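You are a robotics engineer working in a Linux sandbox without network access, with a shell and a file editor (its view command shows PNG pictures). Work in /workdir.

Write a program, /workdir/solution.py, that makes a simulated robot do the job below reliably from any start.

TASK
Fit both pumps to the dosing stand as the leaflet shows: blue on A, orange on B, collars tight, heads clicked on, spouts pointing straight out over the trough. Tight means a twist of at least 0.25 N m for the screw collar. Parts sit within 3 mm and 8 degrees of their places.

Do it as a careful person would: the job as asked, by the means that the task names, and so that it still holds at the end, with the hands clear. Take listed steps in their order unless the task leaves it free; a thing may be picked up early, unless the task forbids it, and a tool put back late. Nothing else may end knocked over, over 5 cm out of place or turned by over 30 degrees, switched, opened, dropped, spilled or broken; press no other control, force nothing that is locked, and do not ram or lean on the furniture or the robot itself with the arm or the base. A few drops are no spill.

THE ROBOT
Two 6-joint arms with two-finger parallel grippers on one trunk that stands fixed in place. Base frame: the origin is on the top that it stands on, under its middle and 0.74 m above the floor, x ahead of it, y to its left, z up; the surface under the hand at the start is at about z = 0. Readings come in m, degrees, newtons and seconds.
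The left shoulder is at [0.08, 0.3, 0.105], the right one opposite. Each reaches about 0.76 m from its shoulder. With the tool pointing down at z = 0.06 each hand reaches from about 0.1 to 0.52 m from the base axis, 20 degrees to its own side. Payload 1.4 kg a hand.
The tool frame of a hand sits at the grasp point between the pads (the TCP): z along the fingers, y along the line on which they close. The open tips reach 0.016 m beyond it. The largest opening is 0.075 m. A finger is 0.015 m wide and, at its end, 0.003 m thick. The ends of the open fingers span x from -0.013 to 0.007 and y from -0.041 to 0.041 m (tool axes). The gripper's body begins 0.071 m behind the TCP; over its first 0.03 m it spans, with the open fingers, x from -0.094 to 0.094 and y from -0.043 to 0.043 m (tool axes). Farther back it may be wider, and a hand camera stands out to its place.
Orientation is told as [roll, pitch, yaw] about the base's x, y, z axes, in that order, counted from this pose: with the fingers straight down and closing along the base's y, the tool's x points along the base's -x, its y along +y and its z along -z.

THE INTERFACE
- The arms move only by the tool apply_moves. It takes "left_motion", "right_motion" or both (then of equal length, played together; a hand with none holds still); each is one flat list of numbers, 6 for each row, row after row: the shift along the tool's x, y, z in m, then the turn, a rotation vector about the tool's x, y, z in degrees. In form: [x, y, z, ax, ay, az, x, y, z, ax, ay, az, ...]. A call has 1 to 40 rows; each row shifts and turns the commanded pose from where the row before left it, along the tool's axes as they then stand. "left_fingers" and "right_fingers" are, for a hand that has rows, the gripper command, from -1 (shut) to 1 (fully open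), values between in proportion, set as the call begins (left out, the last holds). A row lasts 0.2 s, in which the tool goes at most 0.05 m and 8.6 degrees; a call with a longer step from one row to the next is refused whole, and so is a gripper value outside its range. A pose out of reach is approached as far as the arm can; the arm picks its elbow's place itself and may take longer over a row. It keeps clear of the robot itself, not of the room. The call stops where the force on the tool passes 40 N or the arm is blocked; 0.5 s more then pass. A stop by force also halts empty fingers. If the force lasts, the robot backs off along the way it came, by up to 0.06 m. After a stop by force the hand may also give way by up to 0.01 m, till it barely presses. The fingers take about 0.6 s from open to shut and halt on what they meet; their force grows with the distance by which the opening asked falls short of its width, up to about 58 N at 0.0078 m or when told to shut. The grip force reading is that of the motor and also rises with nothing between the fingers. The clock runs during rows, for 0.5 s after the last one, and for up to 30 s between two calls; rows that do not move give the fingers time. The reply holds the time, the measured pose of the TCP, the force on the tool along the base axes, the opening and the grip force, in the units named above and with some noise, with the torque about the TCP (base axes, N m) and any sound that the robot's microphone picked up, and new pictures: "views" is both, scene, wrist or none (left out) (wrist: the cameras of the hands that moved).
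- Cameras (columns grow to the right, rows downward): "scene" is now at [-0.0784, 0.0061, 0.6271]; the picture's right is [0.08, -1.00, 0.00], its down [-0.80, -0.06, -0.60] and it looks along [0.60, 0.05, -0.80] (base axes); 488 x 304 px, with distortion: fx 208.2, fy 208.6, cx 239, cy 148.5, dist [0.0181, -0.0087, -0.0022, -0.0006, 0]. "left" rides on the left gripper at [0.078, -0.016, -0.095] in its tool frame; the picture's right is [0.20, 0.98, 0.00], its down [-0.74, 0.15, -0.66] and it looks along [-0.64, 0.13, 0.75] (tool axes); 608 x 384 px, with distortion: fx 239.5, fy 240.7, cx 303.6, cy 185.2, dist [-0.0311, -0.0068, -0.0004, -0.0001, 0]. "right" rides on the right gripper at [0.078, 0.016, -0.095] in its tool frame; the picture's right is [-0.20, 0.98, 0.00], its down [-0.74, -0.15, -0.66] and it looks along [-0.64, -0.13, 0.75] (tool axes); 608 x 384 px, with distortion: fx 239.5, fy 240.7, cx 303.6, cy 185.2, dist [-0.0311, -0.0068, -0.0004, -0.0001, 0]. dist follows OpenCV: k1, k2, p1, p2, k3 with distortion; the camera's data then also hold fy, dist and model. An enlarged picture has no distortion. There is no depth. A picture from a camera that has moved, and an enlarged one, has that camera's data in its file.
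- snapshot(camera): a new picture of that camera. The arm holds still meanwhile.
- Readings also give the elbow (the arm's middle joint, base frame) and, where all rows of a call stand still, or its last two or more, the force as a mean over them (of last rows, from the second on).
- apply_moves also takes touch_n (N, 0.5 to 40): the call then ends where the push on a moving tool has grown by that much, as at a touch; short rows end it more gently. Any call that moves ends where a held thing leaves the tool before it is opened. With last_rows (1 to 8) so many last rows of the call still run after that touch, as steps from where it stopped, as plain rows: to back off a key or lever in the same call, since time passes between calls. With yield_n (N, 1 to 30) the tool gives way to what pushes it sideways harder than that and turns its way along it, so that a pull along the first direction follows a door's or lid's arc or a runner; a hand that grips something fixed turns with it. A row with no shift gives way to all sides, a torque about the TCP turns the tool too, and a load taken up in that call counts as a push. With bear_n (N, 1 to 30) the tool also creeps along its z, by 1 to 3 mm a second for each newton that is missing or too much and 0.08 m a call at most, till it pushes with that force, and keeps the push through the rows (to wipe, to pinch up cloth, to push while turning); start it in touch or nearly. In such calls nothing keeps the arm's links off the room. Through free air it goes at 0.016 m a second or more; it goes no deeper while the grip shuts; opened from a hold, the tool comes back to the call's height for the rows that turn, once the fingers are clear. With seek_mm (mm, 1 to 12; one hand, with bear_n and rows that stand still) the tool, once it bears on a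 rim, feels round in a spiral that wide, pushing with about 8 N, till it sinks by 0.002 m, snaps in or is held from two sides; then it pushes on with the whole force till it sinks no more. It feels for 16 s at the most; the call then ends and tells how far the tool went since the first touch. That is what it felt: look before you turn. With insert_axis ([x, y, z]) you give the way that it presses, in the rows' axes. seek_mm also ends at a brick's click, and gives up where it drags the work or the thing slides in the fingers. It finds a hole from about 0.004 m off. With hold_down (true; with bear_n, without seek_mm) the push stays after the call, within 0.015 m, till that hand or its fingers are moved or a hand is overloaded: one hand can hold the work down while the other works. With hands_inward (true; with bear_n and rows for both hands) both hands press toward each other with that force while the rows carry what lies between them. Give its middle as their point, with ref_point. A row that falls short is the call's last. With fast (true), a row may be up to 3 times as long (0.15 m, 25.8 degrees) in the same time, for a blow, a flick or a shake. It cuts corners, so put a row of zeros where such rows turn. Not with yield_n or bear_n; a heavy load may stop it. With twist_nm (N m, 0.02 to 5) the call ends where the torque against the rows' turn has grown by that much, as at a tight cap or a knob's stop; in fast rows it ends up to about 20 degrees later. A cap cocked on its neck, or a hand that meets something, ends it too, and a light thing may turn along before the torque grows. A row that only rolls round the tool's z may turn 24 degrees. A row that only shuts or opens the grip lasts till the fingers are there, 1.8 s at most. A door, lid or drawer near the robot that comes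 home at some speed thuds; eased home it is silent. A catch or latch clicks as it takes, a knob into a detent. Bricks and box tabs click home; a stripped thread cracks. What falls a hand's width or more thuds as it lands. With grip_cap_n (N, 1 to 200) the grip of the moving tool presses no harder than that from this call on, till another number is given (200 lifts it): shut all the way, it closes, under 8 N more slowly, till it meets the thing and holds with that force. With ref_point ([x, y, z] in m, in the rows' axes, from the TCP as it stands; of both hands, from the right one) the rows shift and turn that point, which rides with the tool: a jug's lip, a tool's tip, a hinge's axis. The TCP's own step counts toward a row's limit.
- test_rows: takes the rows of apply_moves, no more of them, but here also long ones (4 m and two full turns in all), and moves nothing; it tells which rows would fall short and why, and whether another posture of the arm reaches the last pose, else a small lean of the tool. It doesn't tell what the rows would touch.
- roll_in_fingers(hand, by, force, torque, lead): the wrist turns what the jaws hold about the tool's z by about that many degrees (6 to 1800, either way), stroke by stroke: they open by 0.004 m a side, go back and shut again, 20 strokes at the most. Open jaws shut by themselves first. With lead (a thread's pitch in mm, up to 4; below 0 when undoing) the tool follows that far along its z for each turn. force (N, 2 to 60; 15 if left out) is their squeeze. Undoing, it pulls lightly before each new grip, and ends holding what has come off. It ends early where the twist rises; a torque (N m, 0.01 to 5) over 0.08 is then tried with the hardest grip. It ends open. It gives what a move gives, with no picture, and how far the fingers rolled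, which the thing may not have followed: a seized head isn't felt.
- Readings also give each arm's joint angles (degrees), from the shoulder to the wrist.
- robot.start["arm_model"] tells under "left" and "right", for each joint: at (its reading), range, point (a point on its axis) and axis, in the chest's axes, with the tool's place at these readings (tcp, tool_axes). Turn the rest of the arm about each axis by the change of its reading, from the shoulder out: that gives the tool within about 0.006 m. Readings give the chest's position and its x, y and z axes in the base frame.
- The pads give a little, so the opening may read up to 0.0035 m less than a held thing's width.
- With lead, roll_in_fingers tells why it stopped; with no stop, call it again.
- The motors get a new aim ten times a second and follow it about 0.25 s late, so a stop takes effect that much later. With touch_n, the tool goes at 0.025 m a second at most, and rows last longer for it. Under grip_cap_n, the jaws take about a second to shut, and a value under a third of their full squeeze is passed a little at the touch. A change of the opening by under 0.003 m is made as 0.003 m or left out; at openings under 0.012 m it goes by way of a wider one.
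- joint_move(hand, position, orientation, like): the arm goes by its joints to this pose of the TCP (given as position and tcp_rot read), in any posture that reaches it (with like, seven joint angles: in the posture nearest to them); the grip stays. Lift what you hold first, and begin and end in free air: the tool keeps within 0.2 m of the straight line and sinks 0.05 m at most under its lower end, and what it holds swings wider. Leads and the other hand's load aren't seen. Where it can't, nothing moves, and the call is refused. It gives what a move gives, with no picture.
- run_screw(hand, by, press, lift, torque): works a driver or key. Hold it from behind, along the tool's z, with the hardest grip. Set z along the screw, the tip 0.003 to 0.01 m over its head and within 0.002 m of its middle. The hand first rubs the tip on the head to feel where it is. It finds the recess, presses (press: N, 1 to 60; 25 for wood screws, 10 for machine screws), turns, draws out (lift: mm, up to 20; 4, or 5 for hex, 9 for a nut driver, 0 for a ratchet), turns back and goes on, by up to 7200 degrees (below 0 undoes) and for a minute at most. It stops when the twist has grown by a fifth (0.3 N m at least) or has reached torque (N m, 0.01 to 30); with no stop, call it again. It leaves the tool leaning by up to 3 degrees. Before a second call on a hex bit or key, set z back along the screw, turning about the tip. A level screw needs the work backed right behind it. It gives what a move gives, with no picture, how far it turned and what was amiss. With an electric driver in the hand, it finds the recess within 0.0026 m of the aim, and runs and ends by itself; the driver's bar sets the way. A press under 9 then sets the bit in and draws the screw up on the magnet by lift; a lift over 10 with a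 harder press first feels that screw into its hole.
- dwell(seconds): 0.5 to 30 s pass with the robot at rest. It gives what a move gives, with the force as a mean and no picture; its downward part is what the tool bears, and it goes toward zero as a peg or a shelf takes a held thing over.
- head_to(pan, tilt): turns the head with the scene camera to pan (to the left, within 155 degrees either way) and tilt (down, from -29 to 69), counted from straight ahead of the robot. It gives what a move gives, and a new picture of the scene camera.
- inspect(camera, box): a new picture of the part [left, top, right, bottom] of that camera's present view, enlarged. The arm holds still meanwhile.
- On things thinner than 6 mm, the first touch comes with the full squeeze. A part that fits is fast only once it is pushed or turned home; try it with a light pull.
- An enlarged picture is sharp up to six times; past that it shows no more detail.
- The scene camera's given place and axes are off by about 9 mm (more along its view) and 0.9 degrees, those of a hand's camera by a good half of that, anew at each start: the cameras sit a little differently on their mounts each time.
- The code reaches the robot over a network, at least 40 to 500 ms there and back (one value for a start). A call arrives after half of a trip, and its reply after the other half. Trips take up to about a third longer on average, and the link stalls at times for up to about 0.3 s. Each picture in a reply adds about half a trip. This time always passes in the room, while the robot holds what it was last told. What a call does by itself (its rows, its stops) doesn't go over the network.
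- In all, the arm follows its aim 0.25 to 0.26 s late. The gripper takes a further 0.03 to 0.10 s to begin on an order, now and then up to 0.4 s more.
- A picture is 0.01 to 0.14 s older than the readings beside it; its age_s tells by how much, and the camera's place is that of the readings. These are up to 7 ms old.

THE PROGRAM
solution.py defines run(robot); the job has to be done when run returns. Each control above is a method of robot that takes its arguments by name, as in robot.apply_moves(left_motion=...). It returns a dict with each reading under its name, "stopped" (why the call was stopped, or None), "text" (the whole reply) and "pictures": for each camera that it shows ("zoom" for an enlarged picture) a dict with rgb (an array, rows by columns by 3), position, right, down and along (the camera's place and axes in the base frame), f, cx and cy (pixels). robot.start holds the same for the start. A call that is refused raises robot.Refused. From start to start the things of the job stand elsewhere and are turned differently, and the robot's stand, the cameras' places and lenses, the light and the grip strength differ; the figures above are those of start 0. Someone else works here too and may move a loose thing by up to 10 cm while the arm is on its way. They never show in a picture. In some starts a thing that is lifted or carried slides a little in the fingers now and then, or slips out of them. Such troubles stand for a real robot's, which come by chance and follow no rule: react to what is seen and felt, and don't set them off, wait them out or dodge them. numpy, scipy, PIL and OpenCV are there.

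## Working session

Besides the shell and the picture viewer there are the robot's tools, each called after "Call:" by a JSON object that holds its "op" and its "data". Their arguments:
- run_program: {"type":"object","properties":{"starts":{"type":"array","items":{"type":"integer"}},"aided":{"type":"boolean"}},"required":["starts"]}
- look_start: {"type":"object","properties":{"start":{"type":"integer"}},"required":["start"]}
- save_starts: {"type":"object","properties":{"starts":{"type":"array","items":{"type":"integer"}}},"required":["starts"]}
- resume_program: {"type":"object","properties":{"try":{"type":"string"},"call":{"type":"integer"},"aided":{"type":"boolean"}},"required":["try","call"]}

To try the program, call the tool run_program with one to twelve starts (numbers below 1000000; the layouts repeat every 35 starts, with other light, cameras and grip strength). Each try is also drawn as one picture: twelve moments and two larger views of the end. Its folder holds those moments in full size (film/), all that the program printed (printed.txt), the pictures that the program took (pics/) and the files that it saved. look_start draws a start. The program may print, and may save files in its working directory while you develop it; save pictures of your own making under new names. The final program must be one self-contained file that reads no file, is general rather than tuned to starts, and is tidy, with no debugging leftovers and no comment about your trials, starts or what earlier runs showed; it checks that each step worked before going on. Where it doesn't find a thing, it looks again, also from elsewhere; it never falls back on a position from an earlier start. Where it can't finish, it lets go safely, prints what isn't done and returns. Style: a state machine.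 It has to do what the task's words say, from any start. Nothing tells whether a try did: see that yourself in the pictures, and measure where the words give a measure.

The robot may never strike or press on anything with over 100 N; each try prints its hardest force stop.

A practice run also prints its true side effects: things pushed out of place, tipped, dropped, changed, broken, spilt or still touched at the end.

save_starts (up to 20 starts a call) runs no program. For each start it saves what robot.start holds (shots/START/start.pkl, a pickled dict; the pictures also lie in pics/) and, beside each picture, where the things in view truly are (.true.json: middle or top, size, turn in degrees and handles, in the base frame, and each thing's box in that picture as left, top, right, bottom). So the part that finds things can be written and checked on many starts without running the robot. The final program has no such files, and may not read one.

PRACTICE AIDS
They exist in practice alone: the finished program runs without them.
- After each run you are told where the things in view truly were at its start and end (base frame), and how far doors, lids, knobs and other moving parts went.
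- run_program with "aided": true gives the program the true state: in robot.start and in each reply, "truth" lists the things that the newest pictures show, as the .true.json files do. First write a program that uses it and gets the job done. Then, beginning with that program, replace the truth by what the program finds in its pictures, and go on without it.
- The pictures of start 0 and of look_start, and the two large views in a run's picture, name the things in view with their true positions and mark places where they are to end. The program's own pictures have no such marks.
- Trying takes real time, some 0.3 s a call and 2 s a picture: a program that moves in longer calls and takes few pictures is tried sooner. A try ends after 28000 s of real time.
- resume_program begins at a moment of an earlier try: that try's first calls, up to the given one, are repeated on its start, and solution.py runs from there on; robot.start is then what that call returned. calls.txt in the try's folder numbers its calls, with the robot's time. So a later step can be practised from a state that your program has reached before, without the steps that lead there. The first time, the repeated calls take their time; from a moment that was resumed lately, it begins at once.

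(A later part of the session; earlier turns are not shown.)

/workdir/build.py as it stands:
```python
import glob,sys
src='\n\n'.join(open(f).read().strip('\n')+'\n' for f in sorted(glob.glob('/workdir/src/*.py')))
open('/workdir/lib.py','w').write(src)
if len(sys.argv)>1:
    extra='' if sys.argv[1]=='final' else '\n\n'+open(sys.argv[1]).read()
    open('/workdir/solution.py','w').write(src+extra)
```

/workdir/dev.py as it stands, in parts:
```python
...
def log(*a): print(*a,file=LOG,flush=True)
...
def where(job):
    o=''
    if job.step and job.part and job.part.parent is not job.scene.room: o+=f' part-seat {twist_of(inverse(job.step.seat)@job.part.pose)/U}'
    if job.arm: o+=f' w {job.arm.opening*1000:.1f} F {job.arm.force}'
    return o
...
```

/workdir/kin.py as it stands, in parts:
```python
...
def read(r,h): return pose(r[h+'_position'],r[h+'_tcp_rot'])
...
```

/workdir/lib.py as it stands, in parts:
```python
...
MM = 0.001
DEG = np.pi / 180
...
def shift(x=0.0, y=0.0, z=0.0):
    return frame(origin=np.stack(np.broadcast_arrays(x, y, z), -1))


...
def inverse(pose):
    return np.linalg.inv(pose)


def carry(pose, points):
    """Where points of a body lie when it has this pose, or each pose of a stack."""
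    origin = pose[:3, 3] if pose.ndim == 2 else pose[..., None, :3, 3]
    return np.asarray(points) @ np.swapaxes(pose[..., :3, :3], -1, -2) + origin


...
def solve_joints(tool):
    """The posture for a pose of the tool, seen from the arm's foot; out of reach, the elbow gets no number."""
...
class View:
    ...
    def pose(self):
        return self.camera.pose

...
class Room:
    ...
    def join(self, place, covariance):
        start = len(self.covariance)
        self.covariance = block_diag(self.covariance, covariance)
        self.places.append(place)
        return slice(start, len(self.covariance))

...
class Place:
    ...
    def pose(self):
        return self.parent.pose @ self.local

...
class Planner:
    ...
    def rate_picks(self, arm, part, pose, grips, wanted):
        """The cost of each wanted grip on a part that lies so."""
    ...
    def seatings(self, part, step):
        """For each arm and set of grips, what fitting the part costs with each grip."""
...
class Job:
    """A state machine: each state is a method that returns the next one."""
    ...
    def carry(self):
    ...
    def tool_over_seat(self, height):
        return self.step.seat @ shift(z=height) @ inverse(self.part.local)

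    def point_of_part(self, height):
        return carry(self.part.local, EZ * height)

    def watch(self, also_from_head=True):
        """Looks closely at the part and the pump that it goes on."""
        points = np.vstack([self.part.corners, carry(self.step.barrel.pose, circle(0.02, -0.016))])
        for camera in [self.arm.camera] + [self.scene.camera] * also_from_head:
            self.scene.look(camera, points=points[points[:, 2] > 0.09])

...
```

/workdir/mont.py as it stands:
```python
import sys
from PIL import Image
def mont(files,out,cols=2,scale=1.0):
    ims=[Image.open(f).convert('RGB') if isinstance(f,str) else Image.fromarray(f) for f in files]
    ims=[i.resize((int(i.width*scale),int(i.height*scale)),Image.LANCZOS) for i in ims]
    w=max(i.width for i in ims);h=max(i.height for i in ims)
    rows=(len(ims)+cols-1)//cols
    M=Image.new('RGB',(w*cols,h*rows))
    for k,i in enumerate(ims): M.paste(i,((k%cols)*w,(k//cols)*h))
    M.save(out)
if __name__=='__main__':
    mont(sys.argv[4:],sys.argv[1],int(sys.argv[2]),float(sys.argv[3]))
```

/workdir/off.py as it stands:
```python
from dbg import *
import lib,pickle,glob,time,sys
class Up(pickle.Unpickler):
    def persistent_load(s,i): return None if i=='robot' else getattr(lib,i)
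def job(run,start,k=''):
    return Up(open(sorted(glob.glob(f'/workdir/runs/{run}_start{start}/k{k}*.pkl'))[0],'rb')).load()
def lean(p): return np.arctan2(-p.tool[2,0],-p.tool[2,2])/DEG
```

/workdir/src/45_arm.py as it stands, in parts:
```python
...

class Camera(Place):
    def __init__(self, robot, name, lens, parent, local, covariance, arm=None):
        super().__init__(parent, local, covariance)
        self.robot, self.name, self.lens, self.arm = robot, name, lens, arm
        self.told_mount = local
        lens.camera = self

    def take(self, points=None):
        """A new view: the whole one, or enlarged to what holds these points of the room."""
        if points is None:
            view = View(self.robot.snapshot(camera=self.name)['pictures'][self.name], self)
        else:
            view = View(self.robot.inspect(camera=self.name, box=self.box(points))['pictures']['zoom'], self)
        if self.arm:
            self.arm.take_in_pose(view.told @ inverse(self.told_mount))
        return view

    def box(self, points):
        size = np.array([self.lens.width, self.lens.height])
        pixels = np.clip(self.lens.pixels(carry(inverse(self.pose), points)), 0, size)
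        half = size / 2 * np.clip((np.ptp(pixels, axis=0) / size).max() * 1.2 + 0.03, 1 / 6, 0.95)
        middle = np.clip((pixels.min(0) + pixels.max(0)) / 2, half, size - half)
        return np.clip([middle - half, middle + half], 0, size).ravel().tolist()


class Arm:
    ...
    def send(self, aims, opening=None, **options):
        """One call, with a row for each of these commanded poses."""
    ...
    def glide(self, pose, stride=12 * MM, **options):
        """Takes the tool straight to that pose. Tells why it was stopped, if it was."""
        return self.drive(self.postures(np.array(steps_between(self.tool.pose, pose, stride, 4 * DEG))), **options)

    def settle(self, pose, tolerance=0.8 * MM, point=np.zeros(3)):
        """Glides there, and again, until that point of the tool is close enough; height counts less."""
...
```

View /workdir/v/a.png

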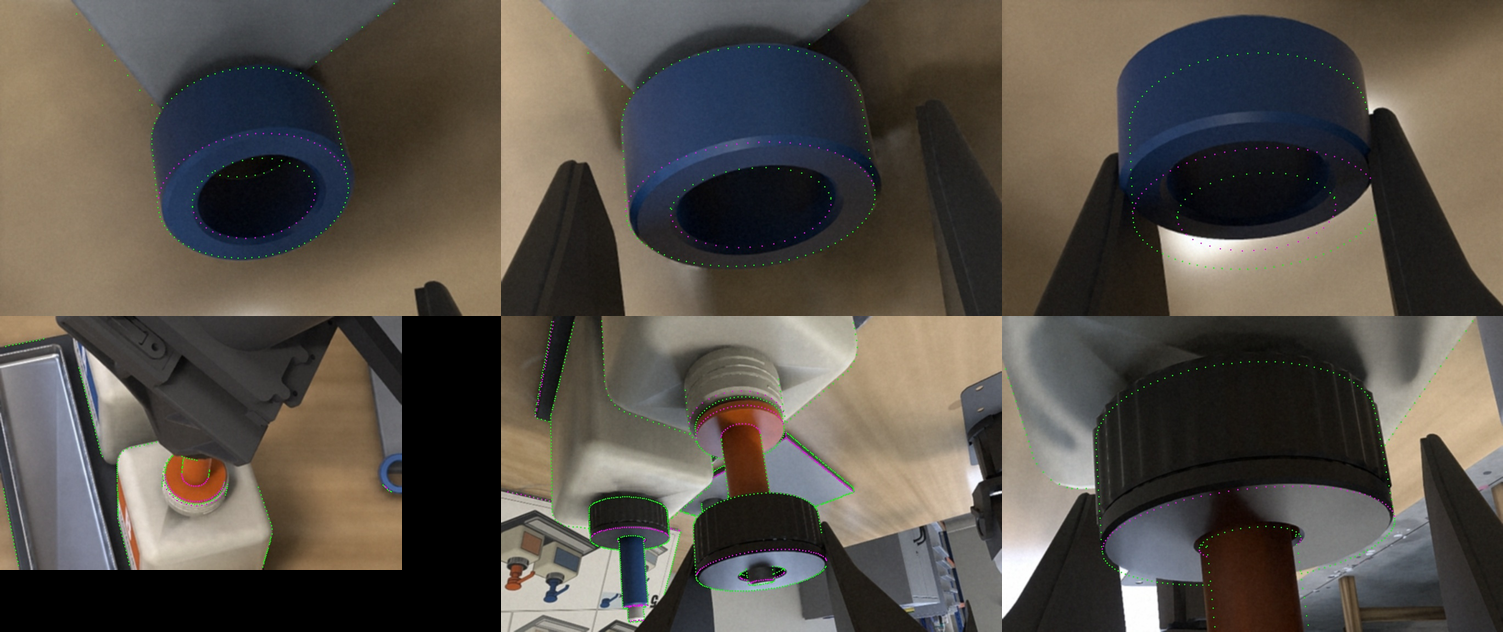

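```bash
cd /workdir; rm -f v/a.png; d=runs/015_start0; python3 mont.py v/a.png 3 0.55 $d/o065.jpg $d/o066.jpg $d/o069.jpg $d/o073.jpg $d/o076.jpg $d/o092.jpg; sed -n 66,76p $d/calls.txt | cut -c1-200
```

```text
66 145.2 s inspect
67 146.6 s apply_moves
68 148.0 s apply_moves
69 148.2 s inspect
70 149.5 s apply_moves
71 151.6 s apply_moves
72 153.6 s apply_moves
73 153.8 s inspect
74 161.7 s apply_moves
75 161.9 s inspect
76 162.3 s snapshot
```

View /workdir/v/a.png

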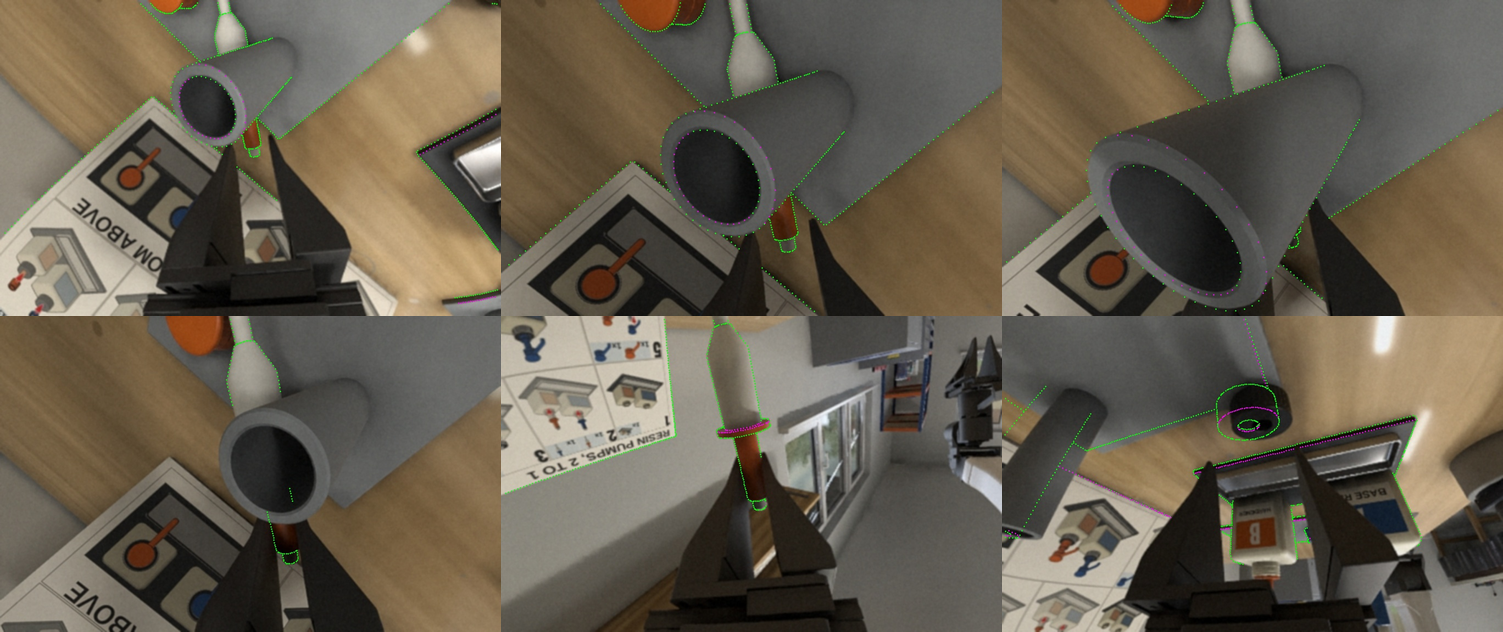

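```bash
cd /workdir; python3 - <<'E'
import re
p='src/45_arm.py'; s=open(p).read()
s=s.replace("""        pixels = np.clip(self.lens.pixels(carry(inverse(self.pose), points)), 0, size)
        half = size / 2 * np.clip((np.ptp(pixels, axis=0) / size).max() * 1.2 + 0.03, 1 / 6, 0.95)
""","""        points = carry(inverse(self.pose), points)
        pixels = np.clip(self.lens.pixels(points), 0, size)
        least = max(1 / 6, self.lens.focal[0] * self.FINEST / max(points[:, 2].mean(), 0.06))
        half = size / 2 * np.clip((np.ptp(pixels, axis=0) / size).max() * 1.2 + 0.03, least, 0.95)
""")
s=s.replace("""class Camera(Place):
""","""class Camera(Place):
    FINEST = 0.2 * MM    # The least that a pixel is to span; the models are no truer than that.

""")
open(p,'w').write(s)
E
cat > p1.py <<'E'
def lower_to(self, height, hole):
    arm=self.arm
    while True:
        now=(inverse(self.step.seat)@self.part.pose)[2,3]
        near=abs(now-(self.step.entry-hole-9*MM))<7*MM
        to=max(height,now-2*MM) if near else height
        arm.glide(self.tool_over_seat(to), 3 * MM)
        log('lowered %.1f'%(to*1000), where(self))
        if to==height or (inverse(self.step.seat)@self.part.pose)[2,3]>now-0.2*MM: break
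Job.lower_to=lower_to
def fit_head(self):
    arm,point=self.arm,self.point_of_part(0)
    arm.settle(self.tool_over_seat(14*MM),2*MM,point); self.watch()
    arm.settle(self.tool_over_seat(11*MM),0.5*MM,point); log('over',where(self))
    return self.press
def press(self):
    arm=self.arm
    for k in range(14):
        r=arm.send([shift(z=-1*MM)@arm.aim,shift(z=-2*MM)@arm.aim])
        log('down',2*k+2,where(self),'lag',(arm.reading[:3,3]-arm.aim[:3,3])*1000,'dq',(arm.joints-solve_joints(inverse(arm.mounting)@arm.aim))/DEG*10)
        if k%2: self.watch(False)
        if 'click' in r['text'] or r['stopped']: break
    self.watch(); log('end',where(self))
    return None
Job.fit_head=fit_head; Job.press=press
E
echo '{"keep":["choose","press"],"from":"015","call":352,"patch":"p1.py"}' > cfg.json; python3 build.py dev.py
```

```text
(no output)
```

Call:
{"op": "resume_program", "data": {"try": "015_start2", "call": 352, "aided": true}}

```text
start 2: the program ran to its end; ended at 725 s after 82 calls; force stops 0; side effects: none; picture: runs/016_start2/film.png
truly, at the start (base frame, m): dosing stand middle [0.23, 0.006, 0.057], turned -166.0 degrees; blue pump barrel middle [0.33, 0.261, 0.022], turned -121.0 degrees; blue stroke ring middle [0.23, -0.18, 0.011], turned -115.0 degrees; orange pump barrel middle [0.291, -0.3, 0.022], turned -15.0 degrees; orange stroke ring middle [0.353, 0.188, 0.022], turned 171.0 degrees; screw collar middle [0.267, 0.158, 0.018], turned -102.0 degrees; blue pump head middle [0.433, 0.293, 0.022], turned 72.0 degrees; screw collar middle [0.345, -0.161, 0.016], turned 97.0 degrees; orange pump head middle [0.425, -0.299, 0.022], turned 40.0 degrees; second pump parts board middle [0.336, -0.267, 0.055],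 turned -89.0 degrees; first pump parts board middle [0.34, 0.225, 0.055], turned -90.0 degrees; pump leaflet middle [0.606, 0.012, 0.133], turned -90.0 degrees
truly, at the end (base frame, m): dosing stand middle [0.23, 0.006, 0.057], turned -166.0 degrees; blue pump barrel middle [0.293, -0.009, 0.094], turned -49.0 degrees; blue stroke ring middle [0.293, -0.009, 0.127], turned 126.0 degrees; orange pump barrel middle [0.176, -0.038, 0.094], turned 103.0 degrees; orange stroke ring middle [0.176, -0.038, 0.134], turned 121.0 degrees; screw collar middle [0.292, -0.01, 0.111], turned -132.0 degrees; screw collar middle [0.175, -0.039, 0.111], turned 84.0 degrees; orange pump head middle [0.426, -0.299, 0.022], turned 40.0 degrees; second pump parts board middle [0.337, -0.267, 0.055], turned -89.0 degrees; first pump parts board middle [0.34, 0.225, 0.055], turned -90.0 degrees; pump leaflet middle [0.606, 0.012, 0.133], turned -90.0 degrees
CRASH ValueError('min() iterable argument is empty')
```

```bash
cd /workdir; grep -v "see .* ok [0-9]*$" runs/016_start2/log.txt | cut -c1-170 | head -60; cat > x1.py <<'E'
from off import *
j=job('016',2,'4[3-9]')
for p in j.scene.parts: print(p.name,p.known,p.pose[:3,3]*1000,p.pose[:3,2]*10,p.pose[:3,0]*10)
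step=j.steps[6]; part=step.choices[0]
for arm,g,c in j.planner.seatings(part,step):
    pk=j.planner.rate_picks(arm,part,part.pose,g,np.ones(c.shape,bool))
    print(arm.name)
    for i,l in enumerate(g.LEANS):
        row=''.join(' sp#'[int(np.isfinite(a))+2*int(np.isfinite(b))] for a,b in zip(c[i],pk[i]))
        if row.strip(): print('%4.0f|'%(l/DEG)+row+'|')
E
python3 x1.py
```

```text
[352] t=0 cpu=1 CHOOSE the collar of the orange pump part-seat [-0.4 -0.4 -0.7 -0.9 -0.7  3.5] w 57.4 F [ 0.4 -1.8 -2.5]
[352] t=0 cpu=1 APPROACH the ring of the blue pump w 57.4 F [ 0.4 -1.8 -2.5]
   plan right cost 0.2 at [ 0.   0.  12.5] lean 24 
[358] t=644 cpu=1 GRASP the ring of the blue pump w 35.5 F [-2.1 -2.1 -1.2]
   [369] see right f608 ok 1 blue ring[ 5.8 -0.3 -3.  -1.1 -8.5]
[369] t=654 cpu=2 CARRY the ring of the blue pump part-seat [-158.    96.1  -70.7  -38.6  -23.3 -126.3] w 24.3 F [ 0.3  0.6 -2.4]
   [371] see right f592 ok 1 blue ring[ 0.4 -0.1  0.5 -2.3 -3.1]
   [372] see right f240 ok 8 blue barrel[ 0.4  0.3 -1.2  0.2  0. ] collar[ 0.4  0.3 -1.2  0.2  0.1]
[372] t=659 cpu=2 FIT_RING the ring of the blue pump part-seat [ 1.5 -1.1 66.  -2.7 -2.9 -0.3] w 24.3 F [0.7 0.7 2. ]
lowered 44.5  part-seat [-0.2  0.  46.4 -0.1 -0.1 -0. ] w 24.3 F [1.9 1.2 1.3]
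lowered 44.4  part-seat [-0.5  1.  42.7  0.2  0.2 -0. ] w 24.3 F [2.  1.8 3.3]
lowered 40.7  part-seat [-0.2 -0.1 41.6 -0.1 -0.2 -0. ] w 24.3 F [2.5 4.7 3.4]
lowered 39.6  part-seat [ 0.1 -0.6 39.4 -0.2 -0.1 -0. ] w 24.3 F [-1.4 -2.3 -1.4]
lowered 37.4  part-seat [ 0.5 -0.1 39.4 -0.3  0.   0. ] w 24.3 F [3.8 2.7 4. ]
[388] t=671 cpu=2 RELEASE the ring of the blue pump part-seat [ 0.5 -0.1 39.4 -0.3  0.   0. ] w 24.3 F [3.8 2.7 4. ]
   [391] see right f741 ok 7 blue ring[ 0.  -0.1  1.2 -0.8 -0.5]
[392] t=674 cpu=3 CHOOSE the ring of the blue pump part-seat [ 0.8 -0.3  0.7 -1.1 -0.4  0.1] w 36.3 F [-2.2 -3.9 -5.1]
[392] t=674 cpu=3 APPROACH the ring of the orange pump w 57.9 F [ 0.1 -0.5  0. ]
   plan left cost 0.3 at [ 0.   0.  17.5] lean 40 
[398] t=691 cpu=4 GRASP the ring of the orange pump w 35.8 F [-0.2 -0.2  2.1]
   [409] see left f625 ok 1 orange ring[-1.7 -0.8 -0.8 -5.1  7.1]
[409] t=701 cpu=4 CARRY the ring of the orange pump part-seat [ 171.9 -231.6  -69.2    7.5    8.6 -163.1] w 24.6 F [-0.6  0.6 -3.1]
   [412] see left f240 ok 10 blue barrel[-0.3 -1.  -0.6  0.1  0. ] orange barrel[-0.2 -1.1 -0.5  0.1 -0. ] collar[-0.3 -0.8 -0.6  0.1  0. ] blue ring[-0.2 -1.1 -1.1  0.1 
[412] t=706 cpu=4 FIT_RING the ring of the orange pump part-seat [ 2.4  2.6 61.8 -0.1  0.6 -1. ] w 24.6 F [-1.8  2.3 -2. ]
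   [415] see left f367 ok 10 blue barrel[-0.6  1.2  0.1  0.   0.2] orange barrel[-0.1  1.1  0.1  0.1  0.2] collar[-0.1  1.3  0.3  0.3  0.2] collar[-0.6  1.2  0.2  0.1  0.
lowered 44.0  part-seat [ 0.3  0.2 42.2 -0.  -0.2 -0. ] w 24.6 F [-0.2  1.1 -1.4]
lowered 40.2  part-seat [ 0.3 -0.4 40.5  0.  -0.1  0.1] w 24.6 F [ 0.4 -2.5  1.6]
lowered 38.5  part-seat [ 0.5  0.6 37.8  0.  -0.2 -0.1] w 24.6 F [ 1.8 -1.3  1.1]
lowered 38.5  part-seat [ 0.1 -0.2 38.6 -0.   0.2 -0. ] w 24.6 F [ 1.1 -2.5  1.6]
lowered 36.6  part-seat [-0.2  0.5 36.2 -0.   0.  -0.1] w 24.6 F [ 1.6 -0.2  2.6]
lowered 2.0  part-seat [-2.4  0.2 12.5 -0.2  1.6 -0.1] w 24.6 F [ 0.4 -0.4  3.5]
[430] t=721 cpu=5 RELEASE the ring of the orange pump part-seat [-2.4  0.2 12.5 -0.2  1.6 -0.1] w 24.6 F [ 0.4 -0.4  3.5]
   [433] see left f596 ok 6 orange ring[ 0.2 -0.6 -0.   0.  -2. ]
[434] t=724 cpu=5 CHOOSE the ring of the orange pump part-seat [-0.4 -0.4 -0.1  0.1 -1.8 -0.1] w 35.7 F [-0.9  3.8 -3. ]
Traceback (most recent call last):
  File "solution.py", line 1840, in run
    job.advance()
    ~~~~~~~~~~~^^
  File "solution.py", line 1551, in advance
    self.state = self.state()
                 ~~~~~~~~~~^^
  File "solution.py", line 1573, in choose
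    self.part = min((part for part in parts if plans[part]), key=lambda part: plans[part].cost)
                ~~~^^^^^^^^^^^^^^^^^^^^^^^^^^^^^^^^^^^^^^^^^^^^^^^^^^^^^^^^^^^^^^^^^^^^^^^^^^^^
ValueError: min() iterable argument is empty

end 434 723.7 wall 118
blue barrel True [303.95 -11.08 113.81] [ 0.01  0.02 10.  ] [-2.12  9.77 -0.01]
orange barrel True [186.28 -37.86 114.53] [-0.01  0.02 10.  ] [-2.54  9.67 -0.02]
collar True [186.16 -38.45 101.36] [ 0.01 -0.11 10.  ] [-3.17  9.48  0.11]
collar True [303.51 -11.08 100.59] [-0.03  0.01 10.  ] [-2.14  9.77 -0.02]
blue ring True [304.21 -10.12 121.12] [-0.19 -0.03 10.  ] [-2.14  9.77 -0.01]
orange ring True [186.77 -38.08 121.46] [ 0.09 -0.28 10.  ] [-2.53  9.67  0.29]
blue head True [421.8  298.33   7.28] [ 0.08 -0.02 10.  ] [ 9.49 -3.14 -0.08]
orange head True [ 416.41 -281.18    7.39] [ 0.08 -0.05 10.  ] [ 6.35 -7.72 -0.09]
left
 -80|                                s   |
 -72|                                s   |
 -64|                                ss  |
 -56|                                ss  |
 -48|                                ss  |
 -40|         s   pp                 ss  |
 -32|        s    pp                  s  |
 -24|        s    pp                  s  |
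 -16|             pp                     |
  -8|             pp                 pp  |
   0|ppppp       pp                  pppp|
   8|ppppp       pp                  pppp|
  16|pppppp      p                  ppppp|
  24|pppppp      p    ssssssss      ppppp|
  32|pppppp          sssssssssss    ppppp|
  40|pppppp         ssssssssssss    ppppp|
  48|pppppp         sssssssssssss   ppppp|
  56|              ssssssssssss          |
  64|              sssssssssss           |
  72|              sssssssssss           |
  80|               sssssssss            |
  88|               sssssssss            |
  96|                sssssss             |
 104|                   ssss             |
right
 -80|                   s                |
 -72|                   s                |
 -64|                  ss                |
 -56|                  ss                |
 -48|      s           ss                |
 -40|      s           ss                |
 -32|       s          ss                |
 -24|       s          s                 |
  24|                           sssssssss|
  32|s                        sssssssssss|
  40|ss                       sssssssssss|
  48|ss                       sssssssssss|
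  56|ss                      sss  sssssss|
  64|ss                      sss   ssssss|
  72|ss                      ss    ssssss|
  80|ss                       s     sssss|
  88|s                               ssss|
  96|                                ssss|
 104|                                s   |
```

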